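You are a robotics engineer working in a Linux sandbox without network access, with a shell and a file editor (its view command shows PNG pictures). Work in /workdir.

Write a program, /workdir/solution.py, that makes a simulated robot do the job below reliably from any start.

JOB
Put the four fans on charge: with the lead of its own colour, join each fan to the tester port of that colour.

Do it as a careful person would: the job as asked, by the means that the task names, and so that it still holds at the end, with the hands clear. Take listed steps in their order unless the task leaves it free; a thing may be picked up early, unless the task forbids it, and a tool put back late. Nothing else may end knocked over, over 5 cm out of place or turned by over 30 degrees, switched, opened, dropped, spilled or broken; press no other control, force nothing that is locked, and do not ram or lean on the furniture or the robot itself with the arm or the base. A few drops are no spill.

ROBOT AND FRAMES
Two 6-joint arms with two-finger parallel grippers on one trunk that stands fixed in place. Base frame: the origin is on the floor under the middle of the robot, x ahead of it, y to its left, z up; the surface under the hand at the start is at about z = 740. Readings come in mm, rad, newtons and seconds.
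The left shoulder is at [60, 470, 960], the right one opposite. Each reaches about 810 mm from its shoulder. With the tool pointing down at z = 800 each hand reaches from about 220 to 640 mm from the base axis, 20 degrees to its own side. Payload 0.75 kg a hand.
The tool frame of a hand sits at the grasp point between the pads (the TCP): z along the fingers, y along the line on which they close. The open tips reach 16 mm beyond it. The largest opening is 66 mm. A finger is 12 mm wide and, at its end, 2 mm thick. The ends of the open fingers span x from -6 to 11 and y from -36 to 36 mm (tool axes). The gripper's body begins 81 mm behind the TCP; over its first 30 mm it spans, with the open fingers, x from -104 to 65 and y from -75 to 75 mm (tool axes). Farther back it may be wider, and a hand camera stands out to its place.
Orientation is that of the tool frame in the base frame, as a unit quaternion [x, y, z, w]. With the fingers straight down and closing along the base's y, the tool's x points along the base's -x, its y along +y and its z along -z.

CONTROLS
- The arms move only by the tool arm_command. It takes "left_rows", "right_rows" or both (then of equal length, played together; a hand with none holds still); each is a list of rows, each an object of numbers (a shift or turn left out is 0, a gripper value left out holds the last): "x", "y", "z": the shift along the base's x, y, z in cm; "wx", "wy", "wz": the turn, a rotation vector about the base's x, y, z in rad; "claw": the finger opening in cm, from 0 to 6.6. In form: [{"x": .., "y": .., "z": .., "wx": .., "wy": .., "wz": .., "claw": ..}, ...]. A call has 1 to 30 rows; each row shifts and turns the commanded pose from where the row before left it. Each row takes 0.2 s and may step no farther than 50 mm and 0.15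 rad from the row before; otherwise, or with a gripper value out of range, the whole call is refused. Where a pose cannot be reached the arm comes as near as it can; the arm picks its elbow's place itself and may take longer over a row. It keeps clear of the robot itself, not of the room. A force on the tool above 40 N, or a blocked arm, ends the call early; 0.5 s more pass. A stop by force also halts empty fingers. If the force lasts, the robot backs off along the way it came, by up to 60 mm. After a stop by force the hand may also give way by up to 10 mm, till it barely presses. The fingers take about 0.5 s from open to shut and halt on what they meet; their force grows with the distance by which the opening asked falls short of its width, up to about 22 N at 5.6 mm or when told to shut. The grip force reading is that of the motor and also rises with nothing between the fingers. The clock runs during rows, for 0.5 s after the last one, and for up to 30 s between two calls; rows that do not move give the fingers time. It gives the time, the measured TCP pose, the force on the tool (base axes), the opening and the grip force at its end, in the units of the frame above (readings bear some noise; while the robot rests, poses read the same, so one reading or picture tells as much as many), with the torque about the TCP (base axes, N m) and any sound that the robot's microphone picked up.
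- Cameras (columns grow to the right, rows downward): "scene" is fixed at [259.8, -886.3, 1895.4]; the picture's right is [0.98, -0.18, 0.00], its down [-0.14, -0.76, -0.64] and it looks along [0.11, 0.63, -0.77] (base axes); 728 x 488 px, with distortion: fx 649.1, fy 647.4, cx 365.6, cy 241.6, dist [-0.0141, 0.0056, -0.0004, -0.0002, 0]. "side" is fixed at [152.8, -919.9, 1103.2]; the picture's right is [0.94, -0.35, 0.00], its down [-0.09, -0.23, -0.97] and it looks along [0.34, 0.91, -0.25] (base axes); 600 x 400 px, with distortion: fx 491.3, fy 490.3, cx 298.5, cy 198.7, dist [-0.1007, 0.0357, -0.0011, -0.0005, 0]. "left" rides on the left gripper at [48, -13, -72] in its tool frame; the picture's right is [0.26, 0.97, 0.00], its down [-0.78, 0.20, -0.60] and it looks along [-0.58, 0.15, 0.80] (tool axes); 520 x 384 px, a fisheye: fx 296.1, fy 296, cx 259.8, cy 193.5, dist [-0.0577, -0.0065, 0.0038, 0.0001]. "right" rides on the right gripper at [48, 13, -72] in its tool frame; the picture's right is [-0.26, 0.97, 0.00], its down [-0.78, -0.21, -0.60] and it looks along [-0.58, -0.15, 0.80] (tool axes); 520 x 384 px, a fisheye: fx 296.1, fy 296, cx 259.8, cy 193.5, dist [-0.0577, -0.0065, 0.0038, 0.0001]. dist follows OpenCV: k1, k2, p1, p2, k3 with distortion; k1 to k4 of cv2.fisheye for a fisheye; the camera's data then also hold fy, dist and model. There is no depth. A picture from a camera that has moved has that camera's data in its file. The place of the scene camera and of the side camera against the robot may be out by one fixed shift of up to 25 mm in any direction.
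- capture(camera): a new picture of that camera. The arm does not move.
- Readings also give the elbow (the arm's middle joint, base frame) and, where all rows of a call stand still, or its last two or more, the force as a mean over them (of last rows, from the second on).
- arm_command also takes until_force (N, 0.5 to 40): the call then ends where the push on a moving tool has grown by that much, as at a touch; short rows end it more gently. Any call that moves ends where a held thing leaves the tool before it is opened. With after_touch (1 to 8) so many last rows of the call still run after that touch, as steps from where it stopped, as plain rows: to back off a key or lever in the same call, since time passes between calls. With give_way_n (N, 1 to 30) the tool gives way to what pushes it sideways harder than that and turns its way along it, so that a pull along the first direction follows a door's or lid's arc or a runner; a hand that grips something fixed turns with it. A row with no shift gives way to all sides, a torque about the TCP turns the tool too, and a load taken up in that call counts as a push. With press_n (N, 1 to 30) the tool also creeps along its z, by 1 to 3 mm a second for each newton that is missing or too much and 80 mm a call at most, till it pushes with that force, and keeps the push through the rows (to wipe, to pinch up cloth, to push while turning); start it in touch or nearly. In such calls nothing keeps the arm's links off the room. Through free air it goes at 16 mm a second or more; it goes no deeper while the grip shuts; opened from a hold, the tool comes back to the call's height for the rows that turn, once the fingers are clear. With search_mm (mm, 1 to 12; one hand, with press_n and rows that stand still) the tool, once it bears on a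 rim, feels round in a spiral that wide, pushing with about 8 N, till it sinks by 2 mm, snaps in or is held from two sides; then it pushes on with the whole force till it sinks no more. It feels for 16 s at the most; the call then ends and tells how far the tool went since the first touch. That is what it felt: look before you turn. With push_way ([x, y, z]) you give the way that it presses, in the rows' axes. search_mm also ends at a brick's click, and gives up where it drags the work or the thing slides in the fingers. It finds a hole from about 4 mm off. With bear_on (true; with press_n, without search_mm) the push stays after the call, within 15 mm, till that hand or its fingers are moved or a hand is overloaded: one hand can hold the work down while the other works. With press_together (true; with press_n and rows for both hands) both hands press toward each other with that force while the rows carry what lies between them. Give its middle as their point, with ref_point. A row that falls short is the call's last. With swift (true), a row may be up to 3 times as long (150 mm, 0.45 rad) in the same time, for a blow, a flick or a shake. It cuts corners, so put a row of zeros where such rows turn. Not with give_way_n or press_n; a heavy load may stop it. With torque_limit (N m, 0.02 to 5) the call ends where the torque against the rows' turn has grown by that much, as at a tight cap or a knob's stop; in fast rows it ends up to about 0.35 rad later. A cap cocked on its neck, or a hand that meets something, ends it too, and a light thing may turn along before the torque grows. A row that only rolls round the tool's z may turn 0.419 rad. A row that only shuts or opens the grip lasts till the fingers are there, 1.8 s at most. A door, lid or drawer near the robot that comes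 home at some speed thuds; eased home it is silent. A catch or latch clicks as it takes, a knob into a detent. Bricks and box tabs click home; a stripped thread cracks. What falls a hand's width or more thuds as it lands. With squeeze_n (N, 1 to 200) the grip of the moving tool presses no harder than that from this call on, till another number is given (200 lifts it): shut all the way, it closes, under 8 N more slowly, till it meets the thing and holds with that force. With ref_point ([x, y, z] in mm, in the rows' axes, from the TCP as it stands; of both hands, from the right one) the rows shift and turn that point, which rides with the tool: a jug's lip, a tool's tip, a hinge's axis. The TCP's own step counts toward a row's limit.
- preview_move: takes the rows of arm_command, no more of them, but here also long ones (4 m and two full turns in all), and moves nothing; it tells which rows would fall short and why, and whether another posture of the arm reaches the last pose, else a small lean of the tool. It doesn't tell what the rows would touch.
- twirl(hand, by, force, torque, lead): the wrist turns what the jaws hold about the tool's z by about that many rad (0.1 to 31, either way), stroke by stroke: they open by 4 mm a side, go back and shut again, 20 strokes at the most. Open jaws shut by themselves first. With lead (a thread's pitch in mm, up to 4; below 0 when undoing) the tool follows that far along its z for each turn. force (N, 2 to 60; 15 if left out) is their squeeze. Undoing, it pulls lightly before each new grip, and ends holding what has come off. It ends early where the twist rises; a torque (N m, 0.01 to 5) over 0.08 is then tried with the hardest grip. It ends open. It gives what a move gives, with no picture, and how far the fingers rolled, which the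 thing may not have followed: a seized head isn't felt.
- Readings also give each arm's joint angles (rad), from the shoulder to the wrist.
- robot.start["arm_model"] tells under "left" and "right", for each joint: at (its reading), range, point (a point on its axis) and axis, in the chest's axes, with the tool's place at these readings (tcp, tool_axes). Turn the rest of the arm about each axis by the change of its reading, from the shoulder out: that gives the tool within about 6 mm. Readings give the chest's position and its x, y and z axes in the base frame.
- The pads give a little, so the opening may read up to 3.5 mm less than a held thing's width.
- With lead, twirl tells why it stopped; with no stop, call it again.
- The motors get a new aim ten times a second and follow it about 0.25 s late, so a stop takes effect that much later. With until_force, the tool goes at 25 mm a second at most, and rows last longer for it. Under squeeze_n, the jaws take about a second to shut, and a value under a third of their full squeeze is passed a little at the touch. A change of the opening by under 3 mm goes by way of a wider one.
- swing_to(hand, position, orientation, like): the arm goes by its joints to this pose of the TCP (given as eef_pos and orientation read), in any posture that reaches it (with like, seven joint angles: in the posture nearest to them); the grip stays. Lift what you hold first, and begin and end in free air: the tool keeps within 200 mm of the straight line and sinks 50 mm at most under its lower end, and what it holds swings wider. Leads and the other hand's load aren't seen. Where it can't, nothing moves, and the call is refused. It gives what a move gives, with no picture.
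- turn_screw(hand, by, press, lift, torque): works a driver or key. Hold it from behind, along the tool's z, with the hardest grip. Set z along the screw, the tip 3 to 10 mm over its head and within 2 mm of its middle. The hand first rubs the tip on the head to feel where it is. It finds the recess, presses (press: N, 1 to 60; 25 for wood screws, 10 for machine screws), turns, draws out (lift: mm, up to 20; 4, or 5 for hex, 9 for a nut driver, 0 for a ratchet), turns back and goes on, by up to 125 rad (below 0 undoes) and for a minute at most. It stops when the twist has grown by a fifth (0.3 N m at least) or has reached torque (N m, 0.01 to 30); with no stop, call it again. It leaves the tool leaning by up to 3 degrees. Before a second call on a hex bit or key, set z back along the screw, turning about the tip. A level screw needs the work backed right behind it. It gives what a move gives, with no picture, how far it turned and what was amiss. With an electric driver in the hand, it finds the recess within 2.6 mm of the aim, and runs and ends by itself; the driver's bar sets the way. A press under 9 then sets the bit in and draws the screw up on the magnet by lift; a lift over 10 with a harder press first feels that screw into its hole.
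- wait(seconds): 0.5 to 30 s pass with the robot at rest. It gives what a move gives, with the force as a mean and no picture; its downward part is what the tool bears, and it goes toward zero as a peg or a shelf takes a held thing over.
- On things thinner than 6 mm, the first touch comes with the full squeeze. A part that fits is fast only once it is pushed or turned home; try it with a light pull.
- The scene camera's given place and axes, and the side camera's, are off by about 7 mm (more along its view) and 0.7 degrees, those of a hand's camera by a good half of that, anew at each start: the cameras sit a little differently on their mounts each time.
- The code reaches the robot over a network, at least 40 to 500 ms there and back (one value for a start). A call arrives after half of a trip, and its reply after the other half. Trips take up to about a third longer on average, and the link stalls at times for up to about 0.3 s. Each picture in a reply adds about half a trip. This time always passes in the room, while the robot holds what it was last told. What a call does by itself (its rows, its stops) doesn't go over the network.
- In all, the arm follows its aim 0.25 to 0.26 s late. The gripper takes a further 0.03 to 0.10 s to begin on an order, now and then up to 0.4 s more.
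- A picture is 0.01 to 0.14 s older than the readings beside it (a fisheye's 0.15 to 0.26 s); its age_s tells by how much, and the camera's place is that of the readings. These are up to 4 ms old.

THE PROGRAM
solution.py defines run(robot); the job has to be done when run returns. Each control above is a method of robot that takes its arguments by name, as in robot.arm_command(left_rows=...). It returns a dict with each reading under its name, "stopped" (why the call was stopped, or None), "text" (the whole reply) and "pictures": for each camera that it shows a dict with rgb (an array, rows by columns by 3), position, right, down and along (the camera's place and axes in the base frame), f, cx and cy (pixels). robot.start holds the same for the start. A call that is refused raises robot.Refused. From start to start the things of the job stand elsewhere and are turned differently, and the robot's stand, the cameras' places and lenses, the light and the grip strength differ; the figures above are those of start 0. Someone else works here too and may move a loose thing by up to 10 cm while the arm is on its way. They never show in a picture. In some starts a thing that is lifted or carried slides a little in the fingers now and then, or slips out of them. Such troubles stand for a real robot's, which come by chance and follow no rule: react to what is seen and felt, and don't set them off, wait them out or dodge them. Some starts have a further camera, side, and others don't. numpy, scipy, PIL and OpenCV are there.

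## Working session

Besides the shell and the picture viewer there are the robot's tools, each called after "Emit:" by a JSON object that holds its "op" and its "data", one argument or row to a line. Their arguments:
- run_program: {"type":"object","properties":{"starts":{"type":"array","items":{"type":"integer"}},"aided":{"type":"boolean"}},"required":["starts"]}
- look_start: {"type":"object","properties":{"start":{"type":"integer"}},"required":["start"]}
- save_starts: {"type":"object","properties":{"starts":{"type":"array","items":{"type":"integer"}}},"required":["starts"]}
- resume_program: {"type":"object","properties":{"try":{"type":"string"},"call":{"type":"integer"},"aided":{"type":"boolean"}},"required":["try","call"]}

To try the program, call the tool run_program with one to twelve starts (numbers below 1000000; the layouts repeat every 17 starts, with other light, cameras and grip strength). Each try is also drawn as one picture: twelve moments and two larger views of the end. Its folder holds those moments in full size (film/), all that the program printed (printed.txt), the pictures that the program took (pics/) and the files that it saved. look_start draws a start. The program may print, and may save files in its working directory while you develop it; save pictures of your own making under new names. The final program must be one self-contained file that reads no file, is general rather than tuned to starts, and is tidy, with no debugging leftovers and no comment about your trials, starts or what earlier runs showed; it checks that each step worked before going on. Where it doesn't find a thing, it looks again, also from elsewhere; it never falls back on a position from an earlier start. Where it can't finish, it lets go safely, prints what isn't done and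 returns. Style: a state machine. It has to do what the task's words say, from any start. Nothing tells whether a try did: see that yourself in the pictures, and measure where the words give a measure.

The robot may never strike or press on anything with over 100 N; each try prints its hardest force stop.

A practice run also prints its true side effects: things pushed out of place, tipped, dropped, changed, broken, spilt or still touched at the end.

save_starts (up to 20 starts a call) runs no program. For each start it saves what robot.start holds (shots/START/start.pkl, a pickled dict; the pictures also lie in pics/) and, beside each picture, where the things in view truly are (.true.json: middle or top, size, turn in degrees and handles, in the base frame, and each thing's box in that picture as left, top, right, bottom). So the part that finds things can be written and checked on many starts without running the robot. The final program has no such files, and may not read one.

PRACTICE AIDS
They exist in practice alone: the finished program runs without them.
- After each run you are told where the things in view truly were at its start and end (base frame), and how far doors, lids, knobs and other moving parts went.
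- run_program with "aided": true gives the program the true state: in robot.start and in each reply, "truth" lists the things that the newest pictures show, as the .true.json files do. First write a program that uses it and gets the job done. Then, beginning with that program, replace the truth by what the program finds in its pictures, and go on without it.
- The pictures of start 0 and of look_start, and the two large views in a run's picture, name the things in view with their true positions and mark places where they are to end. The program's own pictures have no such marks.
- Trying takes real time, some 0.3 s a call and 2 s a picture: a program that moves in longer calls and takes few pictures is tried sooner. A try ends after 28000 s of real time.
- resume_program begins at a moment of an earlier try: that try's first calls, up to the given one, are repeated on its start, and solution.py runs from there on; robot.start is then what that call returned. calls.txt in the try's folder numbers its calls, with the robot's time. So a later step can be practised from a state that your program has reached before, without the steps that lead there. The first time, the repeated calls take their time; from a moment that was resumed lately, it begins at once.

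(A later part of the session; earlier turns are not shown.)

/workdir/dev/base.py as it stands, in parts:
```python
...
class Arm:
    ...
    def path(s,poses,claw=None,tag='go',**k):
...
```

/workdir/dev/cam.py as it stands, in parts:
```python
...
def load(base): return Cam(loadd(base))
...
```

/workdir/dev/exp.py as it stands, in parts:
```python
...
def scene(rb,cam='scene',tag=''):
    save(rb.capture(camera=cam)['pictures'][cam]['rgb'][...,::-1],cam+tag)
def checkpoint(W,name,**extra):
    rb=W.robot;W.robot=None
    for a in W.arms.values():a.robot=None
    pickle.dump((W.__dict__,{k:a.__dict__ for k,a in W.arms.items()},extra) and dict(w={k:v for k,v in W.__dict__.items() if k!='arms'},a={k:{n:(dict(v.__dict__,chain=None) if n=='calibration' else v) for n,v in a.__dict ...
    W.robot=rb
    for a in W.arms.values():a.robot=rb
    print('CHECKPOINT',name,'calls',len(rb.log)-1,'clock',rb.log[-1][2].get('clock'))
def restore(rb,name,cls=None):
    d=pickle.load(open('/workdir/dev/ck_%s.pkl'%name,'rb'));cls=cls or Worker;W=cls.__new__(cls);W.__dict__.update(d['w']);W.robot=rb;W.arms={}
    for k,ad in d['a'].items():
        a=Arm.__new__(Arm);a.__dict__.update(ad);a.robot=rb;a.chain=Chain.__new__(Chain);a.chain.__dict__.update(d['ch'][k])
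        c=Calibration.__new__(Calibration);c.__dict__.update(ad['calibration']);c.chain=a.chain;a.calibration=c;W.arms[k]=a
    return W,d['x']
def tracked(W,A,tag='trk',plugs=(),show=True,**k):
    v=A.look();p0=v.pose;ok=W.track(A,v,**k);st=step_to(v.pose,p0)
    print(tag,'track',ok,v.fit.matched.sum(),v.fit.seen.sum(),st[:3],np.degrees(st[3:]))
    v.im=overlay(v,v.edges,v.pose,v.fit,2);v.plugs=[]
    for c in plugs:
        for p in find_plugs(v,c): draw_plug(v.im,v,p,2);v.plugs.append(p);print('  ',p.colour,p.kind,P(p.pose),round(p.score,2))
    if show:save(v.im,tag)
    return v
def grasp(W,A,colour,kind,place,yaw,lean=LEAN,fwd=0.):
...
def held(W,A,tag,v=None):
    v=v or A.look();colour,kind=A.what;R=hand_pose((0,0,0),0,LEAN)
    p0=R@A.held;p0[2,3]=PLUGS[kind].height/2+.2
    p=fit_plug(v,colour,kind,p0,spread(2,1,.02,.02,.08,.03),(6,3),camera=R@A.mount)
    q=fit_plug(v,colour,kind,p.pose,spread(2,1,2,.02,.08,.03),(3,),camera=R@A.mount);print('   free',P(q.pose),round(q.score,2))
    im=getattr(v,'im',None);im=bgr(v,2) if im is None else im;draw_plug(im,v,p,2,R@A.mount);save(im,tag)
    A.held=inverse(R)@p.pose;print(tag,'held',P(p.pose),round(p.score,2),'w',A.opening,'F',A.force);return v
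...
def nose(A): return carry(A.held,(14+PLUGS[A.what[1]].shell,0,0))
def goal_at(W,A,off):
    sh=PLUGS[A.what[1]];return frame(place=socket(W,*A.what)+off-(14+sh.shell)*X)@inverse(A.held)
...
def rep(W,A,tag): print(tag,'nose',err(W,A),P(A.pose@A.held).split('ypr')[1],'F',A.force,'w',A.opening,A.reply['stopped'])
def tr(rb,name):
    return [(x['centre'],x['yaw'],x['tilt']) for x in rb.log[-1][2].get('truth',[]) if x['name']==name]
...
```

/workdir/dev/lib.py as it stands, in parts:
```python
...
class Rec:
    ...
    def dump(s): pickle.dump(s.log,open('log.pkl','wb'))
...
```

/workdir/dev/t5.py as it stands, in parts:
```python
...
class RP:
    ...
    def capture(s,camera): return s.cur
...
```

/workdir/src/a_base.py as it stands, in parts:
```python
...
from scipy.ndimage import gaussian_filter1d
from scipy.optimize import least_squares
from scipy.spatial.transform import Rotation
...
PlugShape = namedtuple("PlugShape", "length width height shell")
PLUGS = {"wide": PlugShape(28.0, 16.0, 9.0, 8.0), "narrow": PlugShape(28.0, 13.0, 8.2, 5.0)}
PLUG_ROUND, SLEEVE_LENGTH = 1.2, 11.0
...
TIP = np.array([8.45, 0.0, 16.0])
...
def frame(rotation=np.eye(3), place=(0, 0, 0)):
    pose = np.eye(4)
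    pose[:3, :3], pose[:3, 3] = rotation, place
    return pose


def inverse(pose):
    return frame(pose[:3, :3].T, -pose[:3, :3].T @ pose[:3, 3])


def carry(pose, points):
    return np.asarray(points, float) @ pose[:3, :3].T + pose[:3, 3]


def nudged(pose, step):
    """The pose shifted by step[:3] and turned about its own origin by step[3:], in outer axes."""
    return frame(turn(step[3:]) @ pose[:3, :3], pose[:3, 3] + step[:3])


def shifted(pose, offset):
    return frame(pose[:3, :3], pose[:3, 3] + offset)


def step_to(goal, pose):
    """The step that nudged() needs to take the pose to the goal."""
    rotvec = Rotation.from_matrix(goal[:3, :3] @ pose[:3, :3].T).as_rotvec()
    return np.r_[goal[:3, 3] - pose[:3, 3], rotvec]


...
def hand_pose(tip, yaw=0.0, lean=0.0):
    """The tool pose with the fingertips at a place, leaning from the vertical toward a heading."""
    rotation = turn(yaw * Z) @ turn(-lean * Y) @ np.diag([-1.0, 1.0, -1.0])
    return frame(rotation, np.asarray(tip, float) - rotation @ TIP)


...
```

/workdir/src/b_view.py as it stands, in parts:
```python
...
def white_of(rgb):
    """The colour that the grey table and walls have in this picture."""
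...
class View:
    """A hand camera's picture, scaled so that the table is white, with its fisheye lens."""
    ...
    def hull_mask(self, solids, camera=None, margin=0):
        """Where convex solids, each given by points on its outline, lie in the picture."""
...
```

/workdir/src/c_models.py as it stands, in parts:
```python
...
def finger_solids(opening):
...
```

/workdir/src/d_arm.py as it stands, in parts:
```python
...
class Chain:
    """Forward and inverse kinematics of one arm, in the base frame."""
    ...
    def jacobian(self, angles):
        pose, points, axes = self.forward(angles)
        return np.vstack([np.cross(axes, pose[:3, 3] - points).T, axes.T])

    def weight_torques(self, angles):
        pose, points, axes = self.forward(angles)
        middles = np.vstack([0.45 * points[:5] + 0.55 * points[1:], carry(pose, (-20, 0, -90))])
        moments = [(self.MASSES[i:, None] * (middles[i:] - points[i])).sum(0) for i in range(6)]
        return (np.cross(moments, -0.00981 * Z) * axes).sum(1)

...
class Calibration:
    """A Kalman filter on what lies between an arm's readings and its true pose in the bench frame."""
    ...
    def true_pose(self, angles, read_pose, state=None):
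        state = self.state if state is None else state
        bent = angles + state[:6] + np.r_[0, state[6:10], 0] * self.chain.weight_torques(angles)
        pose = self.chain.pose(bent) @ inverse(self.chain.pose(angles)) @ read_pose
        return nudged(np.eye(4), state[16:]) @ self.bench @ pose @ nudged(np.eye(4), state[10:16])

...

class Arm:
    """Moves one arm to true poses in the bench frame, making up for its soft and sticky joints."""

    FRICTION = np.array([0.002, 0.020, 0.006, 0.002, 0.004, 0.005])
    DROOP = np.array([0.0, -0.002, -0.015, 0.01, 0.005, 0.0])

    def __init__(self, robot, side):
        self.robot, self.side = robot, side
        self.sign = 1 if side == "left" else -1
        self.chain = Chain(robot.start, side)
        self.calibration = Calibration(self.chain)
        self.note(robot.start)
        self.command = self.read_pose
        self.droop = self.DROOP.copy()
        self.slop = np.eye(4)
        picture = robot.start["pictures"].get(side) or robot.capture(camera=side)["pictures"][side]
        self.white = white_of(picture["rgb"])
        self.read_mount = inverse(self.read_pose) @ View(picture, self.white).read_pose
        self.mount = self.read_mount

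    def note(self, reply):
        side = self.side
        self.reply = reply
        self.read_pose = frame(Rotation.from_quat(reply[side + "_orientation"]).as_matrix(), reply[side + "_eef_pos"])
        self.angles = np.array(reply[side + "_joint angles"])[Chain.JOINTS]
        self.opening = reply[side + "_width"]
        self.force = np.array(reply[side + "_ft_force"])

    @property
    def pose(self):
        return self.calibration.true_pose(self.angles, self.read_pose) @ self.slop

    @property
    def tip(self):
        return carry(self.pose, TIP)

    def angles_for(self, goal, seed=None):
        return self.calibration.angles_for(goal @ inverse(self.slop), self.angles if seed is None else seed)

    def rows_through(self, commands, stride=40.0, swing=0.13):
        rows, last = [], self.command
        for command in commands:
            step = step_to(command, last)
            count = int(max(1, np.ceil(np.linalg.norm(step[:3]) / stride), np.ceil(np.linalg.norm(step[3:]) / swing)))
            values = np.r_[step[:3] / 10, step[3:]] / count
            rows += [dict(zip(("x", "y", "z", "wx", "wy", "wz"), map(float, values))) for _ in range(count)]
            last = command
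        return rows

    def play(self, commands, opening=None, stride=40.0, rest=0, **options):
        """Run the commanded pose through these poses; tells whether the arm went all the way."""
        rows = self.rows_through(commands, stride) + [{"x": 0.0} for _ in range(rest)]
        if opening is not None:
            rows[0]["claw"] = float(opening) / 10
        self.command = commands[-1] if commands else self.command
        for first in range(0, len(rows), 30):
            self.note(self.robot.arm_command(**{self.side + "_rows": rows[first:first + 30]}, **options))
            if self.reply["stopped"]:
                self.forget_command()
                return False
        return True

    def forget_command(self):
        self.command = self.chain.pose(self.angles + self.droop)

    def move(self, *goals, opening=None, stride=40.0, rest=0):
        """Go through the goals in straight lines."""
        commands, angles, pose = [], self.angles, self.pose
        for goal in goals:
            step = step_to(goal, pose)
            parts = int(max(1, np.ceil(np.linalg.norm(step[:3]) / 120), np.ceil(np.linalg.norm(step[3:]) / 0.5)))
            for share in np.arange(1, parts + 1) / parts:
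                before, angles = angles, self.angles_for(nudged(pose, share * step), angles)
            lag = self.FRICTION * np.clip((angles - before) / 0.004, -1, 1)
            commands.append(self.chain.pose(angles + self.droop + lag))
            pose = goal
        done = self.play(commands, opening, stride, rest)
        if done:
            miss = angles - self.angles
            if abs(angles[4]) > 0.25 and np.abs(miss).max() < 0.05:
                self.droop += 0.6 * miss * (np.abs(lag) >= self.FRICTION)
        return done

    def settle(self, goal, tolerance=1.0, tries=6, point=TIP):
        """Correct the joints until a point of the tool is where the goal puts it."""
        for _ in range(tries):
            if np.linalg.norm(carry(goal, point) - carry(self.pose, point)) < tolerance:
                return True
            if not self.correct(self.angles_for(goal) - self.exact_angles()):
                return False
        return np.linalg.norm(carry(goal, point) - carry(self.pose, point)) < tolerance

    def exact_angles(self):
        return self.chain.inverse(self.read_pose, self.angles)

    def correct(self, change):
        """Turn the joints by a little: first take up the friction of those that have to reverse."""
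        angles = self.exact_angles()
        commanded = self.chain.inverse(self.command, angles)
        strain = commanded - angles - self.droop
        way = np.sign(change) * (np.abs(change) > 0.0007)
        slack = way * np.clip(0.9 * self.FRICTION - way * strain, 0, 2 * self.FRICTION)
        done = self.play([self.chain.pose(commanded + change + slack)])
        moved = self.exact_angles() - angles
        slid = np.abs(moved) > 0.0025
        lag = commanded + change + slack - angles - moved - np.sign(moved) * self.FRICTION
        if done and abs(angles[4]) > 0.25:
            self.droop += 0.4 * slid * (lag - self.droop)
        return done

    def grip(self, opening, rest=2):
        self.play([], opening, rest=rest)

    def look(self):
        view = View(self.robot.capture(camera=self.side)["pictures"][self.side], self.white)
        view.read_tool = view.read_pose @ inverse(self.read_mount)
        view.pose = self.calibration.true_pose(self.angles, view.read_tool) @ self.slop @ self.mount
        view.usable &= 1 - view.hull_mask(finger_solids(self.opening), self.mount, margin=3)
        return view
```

```bash
cd /workdir && cat > dev/t8.py <<'E'
from exp import *
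class RP:
    def __init__(s,LG): s.start=LG[0][2];s.log=LG
def series(run,ck,side):
    LG=pickle.load(open(f'runs/{run}/log.pkl','rb'));rb=RP(LG);W,_=restore(rb,ck);A=W.arms[side];cmd=A.command;out=[]
    for n,k,r in LG:
        if n=='arm_command' and side+'_rows' in k:
            for row in k[side+'_rows']: cmd=nudged(cmd,np.array([row.get(a,0)*(10 if i<3 else 1) for i,a in enumerate(('x','y','z','wx','wy','wz'))]))
            A.note(r)
            if r['stopped']: cmd=A.read_pose
            q=A.chain.inverse(A.read_pose,A.angles);qc=A.chain.inverse(cmd,q);J=A.chain.jacobian(q)
            tau=-(J[:3].T@A.force/1000+J[3:].T@np.array(r[side+'_wrist_torque']))
            out.append((q,qc-q,tau,A.chain.weight_torques(q),A.force))
    return [np.array(a) for a in zip(*out)]+[J]
q,s,tau,g,F,J=series('012_start0','c','right')
np.set_printoptions(precision=1)
for i in range(len(q)):print(i,(s[i]*1e3).round(),((q[i]-q[0])*1e3).round(1),tau[i],F[i])
print(J)
E
cd /workdir && python dev/t8.py; python - <<'E'
import pickle
LG=pickle.load(open('/workdir/runs/012_start0/log.pkl','rb'))
for n,k,r in LG[6:8]: print(r['text'])
E
```

```text
0 [-25.  14. -47. -11.  19.  -4.] [0. 0. 0. 0. 0. 0.] [-3.4 -2.  -4.  -1.4 -1.7  0. ] [-13.3  -5.5   0.5]
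1 [-27.  17. -52. -13.  20.  -9.] [-1.7  1.1 -2.5  4.   0.1 -0.5] [-4.1 -1.5 -5.2 -1.7 -2.5  0. ] [-18.3  -9.2   2.9]
2 [-30.  17. -51. -17.  11. -13.] [ -1.6   5.8 -13.2  10.7  11.6  -2.4] [-4.  -0.8 -6.5 -2.  -3.8 -0.1] [-23.5 -14.5   6.5]
3 [-32.  22. -59. -18.  15. -16.] [ -2.5   5.4 -13.   14.3  10.1  -5.4] [-4.3 -0.  -6.3 -2.  -3.9 -0.1] [-24.4 -14.8   8.1]
4 [-34.  25. -63. -22.  13. -17.] [ -3.6   6.7 -17.4  21.6  14.  -10.5] [-4.8 -0.6 -7.5 -2.3 -4.6 -0.2] [-27.9 -17.    8.4]
5 [0. 0. 0. 0. 0. 0.] [ -2.4   9.5 -24.4  23.2  25.1  -1.4] [-0.4  2.9  0.5  0.  -0.6 -0.1] [-3.9 -3.   6.5]
6 [-3.  4. -7.  3. -0. -6.] [ -1.9   9.9 -25.5  22.7  27.8  -1.4] [ 0.   1.6 -0.7 -0.1 -1.1 -0.1] [-4.8 -4.9  4.8]
7 [ -6.  10. -19.   5.   5. -10.] [ -2.4   8.9 -23.5  23.2  24.5  -3.3] [-0.8  0.9 -1.8 -0.5 -1.5 -0.1] [-8.1 -6.2  4.6]
8 [ -7.  15. -28.   4.  10. -10.] [ -3.6   8.1 -22.8  27.   22.2  -8.4] [-0.5  0.3 -3.3 -0.7 -2.4 -0.1] [-11.1 -10.2   5. ]
9 [ -9.  14. -22.  -9.  -2.  -4.] [ -4.9  13.6 -36.9  42.3  36.9 -20.2] [-1.1 -0.7 -5.3 -1.1 -3.5 -0.1] [-16.1 -14.1   5.1]
10 [-12.  13. -19. -16. -12.  -2.] [ -5.4  18.  -47.9  51.5  48.6 -28.2] [-1.2 -0.5 -6.8 -1.4 -4.7 -0.1] [-21.  -19.    7.6]
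11 [-14.  16. -24. -17. -12.  -7.] [ -5.8  18.9 -50.3  54.5  50.8 -29.1] [-2.1 -0.7 -7.2 -1.7 -4.9 -0.2] [-23.3 -19.    7.8]
12 [-17.  15. -21. -23. -21.  -4.] [ -6.3  23.4 -61.5  63.5  62.2 -38.9] [-1.6  0.3 -7.8 -1.6 -5.8 -0.2] [-26.1 -23.   11.2]
13 [-21.  16. -24. -20. -23. -11.] [ -5.8  25.3 -65.   63.   66.  -37.2] [-2.8  0.9 -7.7 -1.9 -5.9 -0.2] [-28.4 -22.5  12.5]
14 [-17.  11.  -2. -33. -35.   2.] [ -7.1  24.8 -64.1  66.9  63.1 -36. ] [-4.4  6.2 -2.6 -1.4 -4.1 -0.3] [-23.7 -12.8  19.1]
15 [-16.  12.   1. -23. -27.  -1.] [ -5.5  18.7 -47.1  49.6  44.2 -19.7] [-4.1  6.9 -0.6 -1.  -2.8 -0.3] [-18.7  -8.4  18.3]
16 [-13.  14.   0. -15. -16.  -4.] [ -4.7  11.6 -29.4  35.   24.3  -5.4] [-2.7  7.   0.6 -0.5 -2.  -0.2] [-13.4  -6.3  16.8]
17 [-10.  13.   7. -14. -13.   4.] [ -4.6   8.  -20.5  28.8  13.9  -2.1] [-2.3  6.   1.  -0.3 -1.3 -0.2] [-10.1  -3.9  13.8]
18 [-7. 14.  5. -4. -1.  1.] [-3.5  1.6 -3.9 12.8 -3.9 11.3] [-1.9  6.3  3.   0.1  0.  -0.2] [-4.2  1.1 11.8]
19 [-3. 11. 11. -1.  1.  6.] [ -3.6  -1.4   3.6   5.5 -11.4  16.6] [-2.1  6.2  3.8  0.3  0.8 -0.1] [-1.8  3.9 10.4]
20 [ 1.  9. 15.  4.  7.  8.] [ -3.1  -5.   13.2  -4.  -22.   25. ] [-1.5  5.3  4.5  0.5  1.5 -0. ] [2.5 6.7 7.2]
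21 [ 5.  7. 18.  7. 13. 17.] [ -2.9  -8.5  22.6 -11.7 -31.9  25.6] [-1.   5.5  6.4  1.   2.7  0. ] [ 8.2 11.2  5.2]
22 [ 8.  4. 21. 15. 15. 14.] [ -1.7 -11.9  32.3 -24.4 -38.3  38.1] [-0.2  5.3  6.9  1.3  3.   0. ] [11.3 12.4  4.1]
23 [12.  4. 23. 15. 21. 18.] [ -1.2 -17.2  43.9 -29.3 -48.   43.5] [0.7 4.8 7.7 1.6 3.5 0.1] [15.5 14.4  1.9]
24 [14.  0. 31. 16. 19. 22.] [  0.8 -19.6  49.2 -34.1 -49.9  49.9] [0.8 4.5 8.3 1.7 4.  0.1] [17.7 16.5  0.3]
25 [ 5.  3.  7.  3. 12. 12.] [ 14.5 -28.3  85.2 -25.7 -46.2  68.7] [0.2 0.1 0.8 0.2 0.5 0. ] [ 2.2  1.7 -0.9]
26 [ 6. -1.  4. -5.  1. 14.] [ 16.2 -28.1 105.1 -25.5 -45.   80.2] [ 0.1  0.3  1.2  0.2  0.6 -0. ] [ 3.   3.2 -0.8]
27 [ 3. -5.  7. -5. -0. 12.] [ 21.  -28.8 123.2 -36.6 -57.2  99.2] [-0.3  0.9  1.8  0.3  0.9  0. ] [ 3.2  4.5 -0.2]
28 [ 3. -6.  3. -4.  2.  8.] [ 23.9 -29.2 147.  -49.3 -72.9 119.7] [-0.2  0.5  1.5  0.2  0.7 -0. ] [ 2.9  3.8 -0.6]
29 [ 3. -3.  3.  5.  5.  4.] [ 25.9 -33.7 167.  -71.2 -90.3 142.8] [-0.5  3.1  3.7  0.5  1.3 -0. ] [4.5 6.5 3.1]
[[-402.6 -112.5 -206.7 -113.9  -26.    -0. ]
 [ 366.2 -165.6 -304.    18.7 -197.6   -0.1]
 [   0.  -538.8 -282.9  -59.1  -12.6   -0. ]
 [   0.    -0.8   -0.8    0.4   -0.9    0.5]
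 [   0.     0.6    0.6    0.6    0.1   -0. ]
 [   1.     0.    -0.    -0.6   -0.5   -0.9]]
clock: 108.5
left_eef_pos: [302.4, 420.9, 1029.4]
left_orientation: [-0.021, 0.999, 0.009, 0.022]
left_ft_force: [1.0, 0.2, 1.9]
left_wrist_torque: [0.0, 0.11, -0.02]
left_width: 66.2
left_finger_force: 0.0
left_joint angles: [0.222, -0.387, 0.0, 2.063, -0.028, 1.429, 0.265]
left_elbow: [2.8, 481.2, 1261.0]
right_eef_pos: [456.0, -49.5, 784.4]
right_orientation: [-0.009, 0.972, -0.006, 0.235]
right_ft_force: [-3.9, -3.0, 6.5]
right_wrist_torque: [0.02, 0.0, -0.08]
right_width: 15.0
right_finger_force: 22.0
right_joint angles: [0.946, 0.84, 0.0, 1.271, -0.538, 0.822, 1.255]
right_elbow: [214.1, -257.2, 1113.8]
right joints allow a turn about the tool's z of: [1.745, -4.189]
chest position: [-0.2, 0.0, 960.0]
chest axes: [[1.0, 0.0, 0.0003], [0.0, 1.0, 0.0001], [-0.0003, -0.0001, 1.0]]
stops so far: 1, the hardest at 40 N
stopped in row 1 (right hand): the force on the tool passed its limit at 40 N (the readings are from after the stop); the commanded pose is now the measured one
clock: 109.3
left_eef_pos: [302.3, 420.9, 1029.3]
left_orientation: [-0.021, 0.999, 0.009, 0.022]
left_ft_force: [1.4, 0.5, 1.1]
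left_wrist_torque: [0.03, 0.12, 0.0]
left_width: 66.2
left_finger_force: 0.0
left_joint angles: [0.222, -0.387, 0.0, 2.065, -0.028, 1.429, 0.265]
left_elbow: [2.8, 481.2, 1261.0]
right_eef_pos: [455.9, -49.6, 784.5]
right_orientation: [-0.009, 0.972, -0.007, 0.235]
right_ft_force: [-4.8, -4.9, 4.8]
right_wrist_torque: [0.0, -0.03, -0.1]
right_width: 15.0
right_finger_force: 21.9
right_joint angles: [0.946, 0.84, 0.0, 1.271, -0.538, 0.822, 1.257]
right_elbow: [214.1, -257.2, 1113.8]
right joints allow a turn about the tool's z of: [1.745, -4.189]
chest position: [-0.2, 0.0, 960.0]
chest axes: [[1.0, 0.0, 0.0002], [0.0, 1.0, 0.0001], [-0.0002, -0.0001, 1.0]]
stops so far: 1, the hardest at 40 N
```

```bash
cd /workdir && python - <<'E'
s=open('src/d_arm.py').read()
i=s.index('class Arm:')
s=s[:i]+'''class Arm:
    """Moves one arm to true poses in the bench frame, making up for its soft and sticky joints."""

    FRICTION = np.array([0.002, 0.020, 0.006, 0.002, 0.004, 0.005])
    DROOP = np.array([0.0, -0.002, -0.015, 0.01, 0.005, 0.0])
    STIFFNESS = np.array([135.0, 265.0, 250.0, 85.0, 200.0, 60.0])

    def __init__(self, robot, side):
        self.robot, self.side = robot, side
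        self.sign = 1 if side == "left" else -1
        self.chain = Chain(robot.start, side)
        self.calibration = Calibration(self.chain)
        self.note(robot.start)
        self.command = self.read_pose
        self.droop = self.DROOP.copy()
        self.ways = np.zeros(6)
        self.slop = np.eye(4)
        picture = robot.start["pictures"].get(side) or robot.capture(camera=side)["pictures"][side]
        self.white = white_of(picture["rgb"])
        self.read_mount = inverse(self.read_pose) @ View(picture, self.white).read_pose
        self.mount = self.read_mount

    def note(self, reply):
        side = self.side
        self.reply = reply
        self.read_pose = frame(Rotation.from_quat(reply[side + "_orientation"]).as_matrix(), reply[side + "_eef_pos"])
        self.angles = self.chain.inverse(self.read_pose, np.array(reply[side + "_joint angles"])[Chain.JOINTS])
        self.opening = reply[side + "_width"]
        self.force = np.array(reply[side + "_ft_force"])

    @property
    def pose(self):
        return self.calibration.true_pose(self.angles, self.read_pose) @ self.slop

    @property
    def tip(self):
        return carry(self.pose, TIP)

    @property
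    def aim(self):
        return self.chain.inverse(self.command, self.angles)

    def angles_for(self, goal, seed=None):
        return self.calibration.angles_for(goal @ inverse(self.slop), self.angles if seed is None else seed)

    def jacobian(self, point):
        """How a point of the tool and the tool's axes follow the joints."""
        jacobian = self.chain.jacobian(self.angles)
        jacobian[:3] += np.cross(jacobian[3:].T, self.read_pose[:3, :3] @ point).T
        return np.kron(np.eye(2), (self.pose @ inverse(self.read_pose))[:3, :3]) @ jacobian

    def rows_to(self, aim, stride):
        """Rows that take the command to these joint angles, no farther than the stride at a time."""
        command = self.chain.pose(aim)
        step = step_to(command, self.command)
        self.command = command
        count = int(max(1, np.ceil(np.linalg.norm(step[:3]) / stride), np.ceil(np.linalg.norm(step[3:]) / 0.13)))
        values = np.r_[step[:3] / 10, step[3:]] / count
        return [dict(zip(("x", "y", "z", "wx", "wy", "wz"), map(float, values))) for _ in range(count)]

    def play(self, rows, opening=None, rest=0):
        """Run the rows; tells whether the arm went all the way."""
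        rows = rows + [{"x": 0.0} for _ in range(rest)]
        if opening is not None:
            rows[0]["claw"] = float(opening) / 10
        for first in range(0, len(rows), 30):
            self.note(self.robot.arm_command(**{self.side + "_rows": rows[first:first + 30]}))
            if self.reply["stopped"]:
                self.command = self.read_pose
                return False
        return True

    def move(self, *goals, opening=None, stride=40.0, rest=0):
        """Go through the goals in straight lines."""
        rows, angles, pose = [], self.angles, self.pose
        for goal in goals:
            step = step_to(goal, pose)
            parts = int(max(1, np.ceil(np.linalg.norm(step[:3]) / 120), np.ceil(np.linalg.norm(step[3:]) / 0.5)))
            for share in np.arange(1, parts + 1) / parts:
                before, angles = angles, self.angles_for(nudged(pose, share * step), angles)
            lag = self.FRICTION * np.clip((angles - before) / 0.004, -1, 1)
            rows += self.rows_to(angles + self.droop + lag, stride)
            pose = goal
        done = self.play(rows, opening, rest)
        if done:
            self.learn_droop(angles, 0.6 * (np.abs(lag) >= self.FRICTION))
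        return done

    def learn_droop(self, wanted, gain):
        miss = wanted - self.angles
        if abs(wanted[4]) > 0.25 and np.abs(miss).max() < 0.06:
            self.droop += gain * miss

    def run_up(self, goal, offset):
        """Come to the goal slowly from an offset, so that each joint has taken up its friction on the way."""
        end = self.angles_for(goal)
        start = self.angles_for(shifted(goal, offset), end)
        self.ways = np.where(end >= start, 1, -1)
        start = start - 0.006 * self.ways
        rows = self.rows_to(start + self.droop - 0.5 * self.FRICTION * self.ways, 30) + [{"x": 0.0}]
        done = self.play(rows + self.rows_to(end + self.droop + self.FRICTION * self.ways, 3))
        if done:
            self.learn_droop(end, 1.0)
        return done

    def creep(self, goal, point, way):
        """Go on slowly till a point of the tool is at its goal. No joint reverses, since it would jump."""
        miss = np.r_[carry(goal, point) - carry(self.pose, point), step_to(goal, self.pose)[3:]]
        weights = np.diag([1, 1, 1, 10.0, 10.0, 10.0])
        weights[:3, :3] -= 0.7 * np.outer(way, way)
        change = nnls(weights @ self.jacobian(point) * self.ways, weights @ miss)[0] * self.ways
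        return self.play(self.rows_to(self.aim + change, 1.2))

    def push(self, point, shift, force):
        """Shift a point of the tool, and strain the joints so that it pushes with so much more force."""
        jacobian = self.jacobian(point)
        change = np.linalg.solve(jacobian, np.r_[shift, 0, 0, 0]) + jacobian[:3].T @ force / 1000 / self.STIFFNESS
        return self.play(self.rows_to(self.aim + change, 1.5))

    def relax(self):
        """Take the strain out of the joints, so that the hand stays put when it lets go."""
        self.play(self.rows_to(self.angles + self.droop, 4))

    def grip(self, opening, rest=2):
        self.play([], opening, rest)

    def look(self):
        view = View(self.robot.capture(camera=self.side)["pictures"][self.side], self.white)
        view.read_tool = view.read_pose @ inverse(self.read_mount)
        view.pose = self.calibration.true_pose(self.angles, view.read_tool) @ self.slop @ self.mount
        view.usable &= 1 - view.hull_mask(finger_solids(self.opening), self.mount, margin=3)
        return view


'''
open('src/d_arm.py','w').write(s)
s=open('src/a_base.py').read()
s=s.replace('import least_squares','import least_squares, nnls').replace('PlugShape(28.0, 16.0, 9.0, 8.0)','PlugShape(28.0, 16.0, 9.0, 9.0)')
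open('src/a_base.py','w').write(s)
E
cat >> dev/exp.py <<'E'
def approach(W,A,off=np.zeros(3),first=True):
    g=lambda x:goal_at(W,A,np.array([x,0,0])+off)
    A.run_up(g(-24),-20*X);rep(W,A,'runup')
    A.creep(g(-13),nose(A),X);rep(W,A,'c13')
    held(W,A,'near',tracked(W,A,show=False));rep(W,A,'seen')
    A.creep(g(-6),nose(A),X);rep(W,A,'c6')
    A.creep(g(-2.5),nose(A),X);rep(W,A,'c2')
def insert(W,A,n=9,off=np.zeros(3)):
    A.creep(goal_at(W,A,off+2.5*X),nose(A),X);rep(W,A,'enter')
    for i in range(n):
        A.push(nose(A),1.0*X,3*X);rep(W,A,'push %s'%A.reply.get('heard'))
        if A.reply.get('heard') or abs(A.force[0])>24:break
def release(W,A):
    A.relax();rep(W,A,'relax');A.grip(28);rep(W,A,'open')
    A.move(shifted(A.pose,(-12,0,25)),shifted(A.pose,(-40,0,70)),rest=1)
E
cat > solution.py <<'E'
import sys;sys.path.insert(0,'/workdir/dev')
from exp import *
def run(robot):
  rb=Rec(robot)
  try:
    W,_=restore(rb,'b');A=W.arms['right'];A.note(robot.start)
    approach(W,A);insert(W,A);release(W,A)
    v=tracked(W,A);print(tr(rb,'blue wide plug'))
    A.move(hand_pose((-60,-300,150),0,np.radians(-15)),rest=1,opening=60);v=tracked(W,A,plugs=['blue','yellow']);scene(rb)
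    checkpoint(W,'d',plugs=[tuple(p) for p in v.plugs])
  finally: rb.dump()
E
```

```text
(no output)
```

Emit:
{"op": "resume_program", "data": {
  "try": "007_start0",
  "call": 64,
  "aided": true
}}

```text
start 0: the program ran to its end; ended at 95 s after 17 calls; force stops 0; side effects: none; picture: runs/013_start0/film.png
truly, at the start (base frame, mm): purple lead middle [317.0, 387.0, 742.0]; purple wide plug middle [434.0, 418.0, 744.0], turned -86.0 degrees; purple narrow plug middle [436.0, 370.0, 744.0], turned -86.0 degrees; green lead middle [428.0, 239.0, 742.0]; green wide plug middle [514.0, 325.0, 744.0], turned -56.0 degrees; green narrow plug middle [540.0, 285.0, 744.0], turned -56.0 degrees; yellow lead middle [291.0, -243.0, 742.0]; yellow wide plug middle [370.0, -151.0, 744.0], turned -52.0 degrees; yellow narrow plug middle [399.0, -190.0, 744.0], turned -52.0 degrees; blue lead middle [513.0, -358.0, 742.0]; blue wide plug middle [629.0, -392.0, 744.0], turned -118.0 degrees; blue narrow plug middle [606.0, -434.0, 744.0], turned -118.0 degrees; hand fan middle [555.0, 159.0, 898.0], turned -90.0 degrees; hand fan middle [555.0, 53.0, 898.0], turned -90.0 degrees; hand fan middle [555.0, -159.0, 898.0], turned -90.0 degrees; hand fan middle [555.0, -53.0, 898.0], turned -90.0 degrees
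truly, at the end (base frame, mm): purple lead middle [317.0, 387.0, 742.0]; purple wide plug middle [434.0, 418.0, 744.0], turned -86.0 degrees; purple narrow plug middle [436.0, 370.0, 744.0], turned -86.0 degrees; green lead middle [428.0, 239.0, 742.0]; green wide plug middle [514.0, 325.0, 744.0], turned -56.0 degrees; green narrow plug middle [540.0, 285.0, 744.0], turned -56.0 degrees; yellow lead middle [291.0, -243.0, 742.0]; yellow wide plug middle [370.0, -151.0, 744.0], turned -52.0 degrees; yellow narrow plug middle [399.0, -190.0, 744.0], turned -52.0 degrees; blue lead middle [355.0, -164.0, 747.0]; blue wide plug middle [447.0, -42.0, 770.0], turned -89.0 degrees; blue narrow plug middle [453.0, -308.0, 744.0], turned -134.0 degrees; hand fan middle [555.0, -159.0, 898.0], turned -90.0 degrees; hand fan middle [555.0, -53.0, 898.0], turned -90.0 degrees; hand fan middle [555.0, 159.0, 898.0], turned -90.0 degrees; hand fan middle [555.0, 53.0, 898.0], turned -90.0 degrees
runup nose [-26.21   0.98   1.4 ] [ 0.4 -0.3 -0.2] F [-3.9 -5.   1.6] w 15.1 None
c13 nose [-12.54   0.17   0.19] [0.2 0.1 0. ] F [-3.8 -6.   1.8] w 15.1 None
trk track True 86 93 [0.06 0.06 0.52] [ 0.02 -0.05  0.15]
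   free [-4.3  0.1  4.3] ypr[-1.3  0.1 -0.7] 0.65
near held [-4.9  0.3  4.7] ypr[-1.2  0.5 -0.6] 0.64 w 15.1 F [-3.8 -6.   1.8]
seen nose [-13.96   0.96   1.2 ] [0.3 1.8 0.1] F [-3.8 -6.   1.8] w 15.1 None
c6 nose [-6.96 -0.82 -0.48] [0.  1.9 0. ] F [-3.4 -4.3  0.9] w 15.0 None
c2 nose [-1.18  0.08 -0.37] [-0.5  1.5 -0.3] F [-3.1 -4.9  2.1] w 15.0 None
enter nose [-0.37 -0.37 -1.16] [-0.2  1.5 -0.5] F [-5.1 -4.3  2. ] w 15.0 None
push None nose [ 1.83 -0.07 -1.02] [ 0.   1.5 -0.4] F [-7.6 -3.7  2.1] w 15.0 None
push None nose [ 2.75 -0.18 -1.09] [-0.2  1.7 -0.3] F [-9.3 -1.  -0.1] w 15.0 None
push None nose [ 4.1  -0.04 -1.09] [-0.1  1.7 -0.6] F [-16.4  -8.    2.9] w 15.0 None
push snap nose [ 7.75 -0.43 -1.02] [-0.4  1.6 -0.4] F [-15.   -3.    0.4] w 15.0 None
relax nose [ 7.85 -0.66 -0.79] [-0.5  1.8 -0.4] F [-2.6 -3.6 -3.8] w 15.0 None
open nose [ 7.34 -0.63 -1.23] [-0.8  1.9 -0.2] F [-0.3  0.3  1.1] w 28.1 None
trk track True 179 197 [ 1.1   0.94 -0.12] [ 0.16 -0.11 -0.03]
[([447.0, -42.0, 770.0], -89.0, 94)]
trk track False 21 23 [0. 0. 0.] [-0.  0. -0.]
   blue narrow [  -7.8 -308.5    3.2] ypr[-43.1   0.2  -0.4] 0.84
   yellow narrow [ -91.2 -150.1    4.8] ypr[37.5  0.1 -0.1] 0.82
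   yellow narrow [ -61.8 -187.4    2.7] ypr[40.4  0.2  0.9] 0.71
CHECKPOINT d calls 17 clock None
```

```bash
cd /workdir && cat > solution.py <<'E'
import sys;sys.path.insert(0,'/workdir/dev')
from exp import *
def run(robot):
  rb=Rec(robot)
  try:
    W,_=restore(rb,'d');A=W.arms['right'];A.note(robot.start)
    grasp(W,A,'blue','narrow',(-7.8,-308.5),np.radians(-43))
    g=goal_at(W,A,np.array([-90,0,0]))
    A.move(shifted(A.pose,(-30,0,90)),g,rest=1);held(W,A,'far',tracked(W,A,show=False));rep(W,A,'far')
    checkpoint(W,'e')
    approach(W,A);held(W,A,'front',tracked(W,A,show=False));rep(W,A,'front');insert(W,A);held(W,A,'in',tracked(W,A,show=False));rep(W,A,'in');release(W,A)
    v=tracked(W,A);print(tr(rb,'blue narrow plug'));scene(rb);scene(rb,'side')
  finally: rb.dump()
E
```

```text
(no output)
```

Emit:
{"op": "resume_program", "data": {
  "try": "013_start0",
  "call": 17,
  "aided": true
}}

```text
start 0: the program ran to its end; ended at 316 s after 89 calls; force stops 1, the hardest at 40 N; side effects: none; picture: runs/014_start0/film.png
truly, at the start (base frame, mm): purple lead middle [317.0, 387.0, 742.0]; purple wide plug middle [434.0, 418.0, 744.0], turned -86.0 degrees; purple narrow plug middle [436.0, 370.0, 744.0], turned -86.0 degrees; green lead middle [428.0, 239.0, 742.0]; green wide plug middle [514.0, 325.0, 744.0], turned -56.0 degrees; green narrow plug middle [540.0, 285.0, 744.0], turned -56.0 degrees; yellow lead middle [291.0, -243.0, 742.0]; yellow wide plug middle [370.0, -151.0, 744.0], turned -52.0 degrees; yellow narrow plug middle [399.0, -190.0, 744.0], turned -52.0 degrees; blue lead middle [513.0, -358.0, 742.0]; blue wide plug middle [629.0, -392.0, 744.0], turned -118.0 degrees; blue narrow plug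 middle [606.0, -434.0, 744.0], turned -118.0 degrees; hand fan middle [555.0, 159.0, 898.0], turned -90.0 degrees; hand fan middle [555.0, 53.0, 898.0], turned -90.0 degrees; hand fan middle [555.0, -159.0, 898.0], turned -90.0 degrees; hand fan middle [555.0, -53.0, 898.0], turned -90.0 degrees
truly, at the end (base frame, mm): purple lead middle [317.0, 387.0, 742.0]; purple wide plug middle [434.0, 418.0, 744.0], turned -86.0 degrees; purple narrow plug middle [436.0, 370.0, 744.0], turned -86.0 degrees; green lead middle [428.0, 239.0, 742.0]; green wide plug middle [514.0, 325.0, 744.0], turned -56.0 degrees; green narrow plug middle [540.0, 285.0, 744.0], turned -56.0 degrees; yellow lead middle [291.0, -243.0, 742.0]; yellow wide plug middle [370.0, -151.0, 744.0], turned -52.0 degrees; yellow narrow plug middle [399.0, -190.0, 744.0], turned -52.0 degrees; blue lead middle [513.0, -358.0, 742.0]; blue wide plug middle [629.0, -392.0, 744.0], turned -118.0 degrees; blue narrow plug middle [606.0, -434.0, 744.0], turned -118.0 degrees; hand fan middle [555.0, 159.0, 898.0], turned -90.0 degrees; hand fan middle [555.0, 53.0, 898.0], turned -90.0 degrees; hand fan middle [555.0, -53.0, 898.0], turned -90.0 degrees; hand fan middle [555.0, -159.0, 898.0], turned -90.0 degrees
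INT e calls 11 clock None
runup nose [-172.78 -305.2   300.94] [-46.9 -32.2   6.7] F [-2.2  0.6  0.2] w 0.1 None
c13 nose [-273.22 -302.75   81.2 ] [-58.7   4.5  -3.7] F [1.4 0.1 4.8] w 0.1 None
trk track False 0 0 [0. 0. 0.] [ 0. -0. -0.]
   free [-44.  124.    4.3] ypr[ 0.  19.4 -1.6] 0.0
near held [-44.  124.    4.3] ypr[ 0.  19.4 -1.6] 0.0 w 0.1 F [1.4 0.1 4.8]
seen nose [-273.22 -302.75   81.2 ] [-58.7   4.5  -3.7] F [1.4 0.1 4.8] w 0.1 None
c6 nose [-344.11 -305.06   72.88] [-43.5  10.3 -21.4] F [ 9.7  4.3 -5.4] w 0.1 None
c2 nose [-281.3  -316.09  225.54] [-80.5  19.2 -17.5] F [-3.  -1.  -3.4] w 0.1 None
trk track False 0 0 [0. 0. 0.] [-0. -0. -0.]
   free [-44.  124.    4.3] ypr[ 0.  19.4 -1.6] 0.0
front held [-44.  124.    4.3] ypr[ 0.  19.4 -1.6] 0.0 w 0.1 F [-3.  -1.  -3.4]
front nose [-281.3  -316.09  225.54] [-80.5  19.2 -17.5] F [-3.  -1.  -3.4] w 0.1 None
enter nose [-148.06 -339.84 -123.95] [-116.2  -16.6    3.2] F [-1.6  1.4  8. ] w 0.1 stopped in row 1 (right hand): the force on the tool passed its limit at 40 N (the readings are from after the stop); the commanded pose is now the measured one
push None nose [-146.45 -339.81 -123.73] [-115.9  -16.7    3.5] F [-0.6 -0.1 -0.4] w 0.1 None
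push None nose [-143.78 -339.15 -123.45] [-115.5  -16.6    3.6] F [-2.5 -0.9  0. ] w 0.1 None
push None nose [-137.03 -337.33 -123.46] [-115.   -16.     3.8] F [-1.4 -1.   0.7] w 0.1 None
push None nose [-131.7  -334.76 -122.33] [-114.7  -15.7    4.4] F [-2.3 -1.8  1.2] w 0.1 None
push None nose [-127.96 -333.87 -121.68] [-114.4  -15.4    4.7] F [-2.1 -2.   2.1] w 0.1 None
push None nose [-125.22 -333.62 -121.26] [-114.   -15.5    4.8] F [-1.4 -1.1  0. ] w 0.1 None
push None nose [-121.53 -332.23 -121.3 ] [-113.5  -15.3    4.8] F [-2.6 -1.1 -0.6] w 0.1 None
push None nose [-117.72 -330.93 -120.46] [-113.2  -15.     5.1] F [-2.8 -1.2  0.5] w 0.1 None
push None nose [-113.95 -329.05 -119.73] [-112.8  -14.8    5.5] F [-1.9 -0.4 -0.4] w 0.1 None
trk track False 0 0 [0. 0. 0.] [-0. -0. -0.]
   free [-44.  124.    4.3] ypr[ 0.  19.4 -1.6] 0.0
in held [-44.  124.    4.3] ypr[ 0.  19.4 -1.6] 0.0 w 0.1 F [-1.9 -0.4 -0.4]
in nose [-113.95 -329.05 -119.73] [-112.8  -14.8    5.5] F [-1.9 -0.4 -0.4] w 0.1 None
relax nose [-112.32 -328.24 -120.08] [-112.7  -14.6    5.5] F [-0.8 -1.1 -0.5] w 0.1 None
open nose [-111.74 -327.52 -120.02] [-112.7  -14.3    5.7] F [-1.1 -0.6 -1.1] w 28.1 None
trk track False 0 0 [0. 0. 0.] [-0.  0.  0.]
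[([606.0, -434.0, 744.0], -118.0, 90)]
```

```bash
cd /workdir && head -3 runs/013_start0/calls.txt | cut -c1-200; tail -3 runs/013_start0/calls.txt | cut -c1-200
```

```text
1 1.0 s arm_command
2 2.8 s arm_command
3 4.0 s arm_command
79 93.7 s arm_command
80 93.8 s capture
81 94.5 s capture
```

Emit:
{"op": "resume_program", "data": {
  "try": "013_start0",
  "call": 81,
  "aided": true
}}

```text
start 0: the program ran to its end; ended at 128 s after 29 calls; force stops 0; side effects: none; picture: runs/015_start0/film.png
truly, at the start (base frame, mm): purple lead middle [317.0, 387.0, 742.0]; purple wide plug middle [434.0, 418.0, 744.0], turned -86.0 degrees; purple narrow plug middle [436.0, 370.0, 744.0], turned -86.0 degrees; green lead middle [428.0, 239.0, 742.0]; green wide plug middle [514.0, 325.0, 744.0], turned -56.0 degrees; green narrow plug middle [540.0, 285.0, 744.0], turned -56.0 degrees; yellow lead middle [291.0, -243.0, 742.0]; yellow wide plug middle [370.0, -151.0, 744.0], turned -52.0 degrees; yellow narrow plug middle [399.0, -190.0, 744.0], turned -52.0 degrees; blue lead middle [513.0, -358.0, 742.0]; blue wide plug middle [629.0, -392.0, 744.0], turned -118.0 degrees; blue narrow plug middle [606.0, -434.0, 744.0], turned -118.0 degrees; hand fan middle [555.0, 159.0, 898.0], turned -90.0 degrees; hand fan middle [555.0, 53.0, 898.0], turned -90.0 degrees; hand fan middle [555.0, -159.0, 898.0], turned -90.0 degrees; hand fan middle [555.0, -53.0, 898.0], turned -90.0 degrees
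truly, at the end (base frame, mm): purple lead middle [317.0, 387.0, 742.0]; purple wide plug middle [434.0, 418.0, 744.0], turned -86.0 degrees; purple narrow plug middle [436.0, 370.0, 744.0], turned -86.0 degrees; green lead middle [428.0, 239.0, 742.0]; green wide plug middle [514.0, 325.0, 744.0], turned -56.0 degrees; green narrow plug middle [540.0, 285.0, 744.0], turned -56.0 degrees; yellow lead middle [291.0, -243.0, 742.0]; yellow wide plug middle [370.0, -151.0, 744.0], turned -52.0 degrees; yellow narrow plug middle [399.0, -190.0, 744.0], turned -52.0 degrees; blue lead middle [356.0, -119.0, 760.0]; blue wide plug middle [447.0, -42.0, 771.0], turned -90.0 degrees; blue narrow plug middle [481.0, -128.0, 802.0], turned -74.0 degrees; hand fan middle [555.0, -159.0, 898.0], turned -90.0 degrees; hand fan middle [555.0, -53.0, 898.0], turned -90.0 degrees; hand fan middle [555.0, 53.0, 898.0], turned -90.0 degrees; hand fan middle [555.0, 159.0, 898.0], turned -90.0 degrees
.78] [-10.2  -1.6   9.9]
down [  -7.8 -310.8    3.2] ypr[-44.    0.    0.4] 0.9484789857598683
 shut 12.1 22.1 [  -5.68 -311.81    0.32] [-7.2 -3.2  9. ]
   free [-2.5 -0.1  4.7] ypr[-1.3  0.8 -0.4] 0.51
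shut held [-1.9 -0.3  4.3] ypr[-1.2  0.3 -0.1] 0.47 w 12.1 F [-7.2 -3.2  9. ]
   free [-1.5 -0.3  4.2] ypr[-0.9  0.6 -0.8] 0.49
lifted held [-1.8 -0.2  4.3] ypr[-0.9  0.7 -0.5] 0.45 w 12.1 F [-1.  -0.6 -2.9]
trk track True 152 164 [ 0.43 -0.05 -0.13] [-0.06 -0.   -0.14]
   free [-2.7 -0.1  4.9] ypr[-1.6  0.6 -0.9] 0.47
far held [-1.8 -0.3  4.3] ypr[-1.4 -0.2 -0.6] 0.47 w 12.1 F [-2.4 -3.1  0.6]
far nose [-84.12  -0.12   1.17] [-0.5 -0.7  0.4] F [-2.4 -3.1  0.6] w 12.1 None
CHECKPOINT e calls 11 clock None
runup nose [-25.85   2.15   0.05] [0.  0.2 0.5] F [-4.1 -3.7 -0.1] w 12.1 None
c13 nose [-11.95  -1.3   -2.16] [ 0.1  0.1 -0.4] F [-4.3 -3.9  0.4] w 12.1 None
trk track True 73 76 [-0.11  0.17  0.13] [0.11 0.1  0.21]
   free [-0.1 -0.7  3.2] ypr[-1.2 -1.6  0.2] 0.47
near held [-1.8 -0.6  4.3] ypr[-1.4 -0.2 -0.2] 0.43 w 12.1 F [-4.3 -3.9  0.4]
seen nose [-12.09  -0.88  -2.23] [0.3 0.2 0.2] F [-4.3 -3.9  0.4] w 12.1 None
c6 nose [-5.77  0.46 -1.21] [-0.   0.2 -0.1] F [-4.2 -4.6 -0.5] w 12.1 None
c2 nose [-2.92 -1.19 -0.43] [-0.1  0.  -0.1] F [-5.1 -2.6  0.9] w 12.1 None
trk track True 70 75 [-0.33  0.21  0.09] [0.02 0.05 0.01]
   free [-0.5 -0.6  3.6] ypr[-1.1 -1.1  0.3] 0.48
front held [-1.6 -0.6  4.3] ypr[-1.3 -0.3  0.1] 0.44 w 12.1 F [-5.1 -2.6  0.9]
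front nose [-3.09 -0.85 -0.4 ] [ 0.  -0.   0.2] F [-5.1 -2.6  0.9] w 12.1 None
enter nose [ 1.15  2.46 -0.23] [-0.1  0.1  0.4] F [-9.2 -4.5  0.9] w 12.1 None
push None nose [ 1.35  2.64 -0.71] [0.2 0.3 0. ] F [-13.4  -5.8   0.9] w 12.1 None
push None nose [ 1.65  2.78 -0.85] [0.1 0.4 0.1] F [-19.2  -5.8   2.9] w 12.1 None
push None nose [ 2.05  2.89 -0.8 ] [-0.2  0.5  0.1] F [-21.8  -4.    2.4] w 12.1 None
push None nose [ 2.45  3.17 -0.92] [ 0.3  0.6 -0. ] F [-28.5  -6.9   2.6] w 12.1 None
trk track True 58 74 [-0.49 -0.95  0.25] [-0.14 -0.05  0.19]
   free [-0.4 -0.6  4.2] ypr[-0.4  1.6 -0.2] 0.53
in held [-0.6 -0.6  4.3] ypr[-0.7  1.9 -0.1] 0.53 w 12.1 F [-28.5  -6.9   2.6]
in nose [ 3.01  2.57 -1.31] [ 1.   2.9 -0.4] F [-28.5  -6.9   2.6] w 12.1 None
relax nose [ 2.81  2.44 -1.2 ] [ 0.7  3.1 -0.4] F [-8.2 -3.7  0.7] w 12.1 None
open nose [ 2.4   2.45 -1.1 ] [ 0.7  3.1 -0.4] F [-0.6 -0.8 -0.6] w 28.0 None
trk track True 98 100 [ 0.95  0.51 -0.39] [ 0.1  -0.04 -0.14]
[([481.0, -128.0, 802.0], -74.0, 101)]
```

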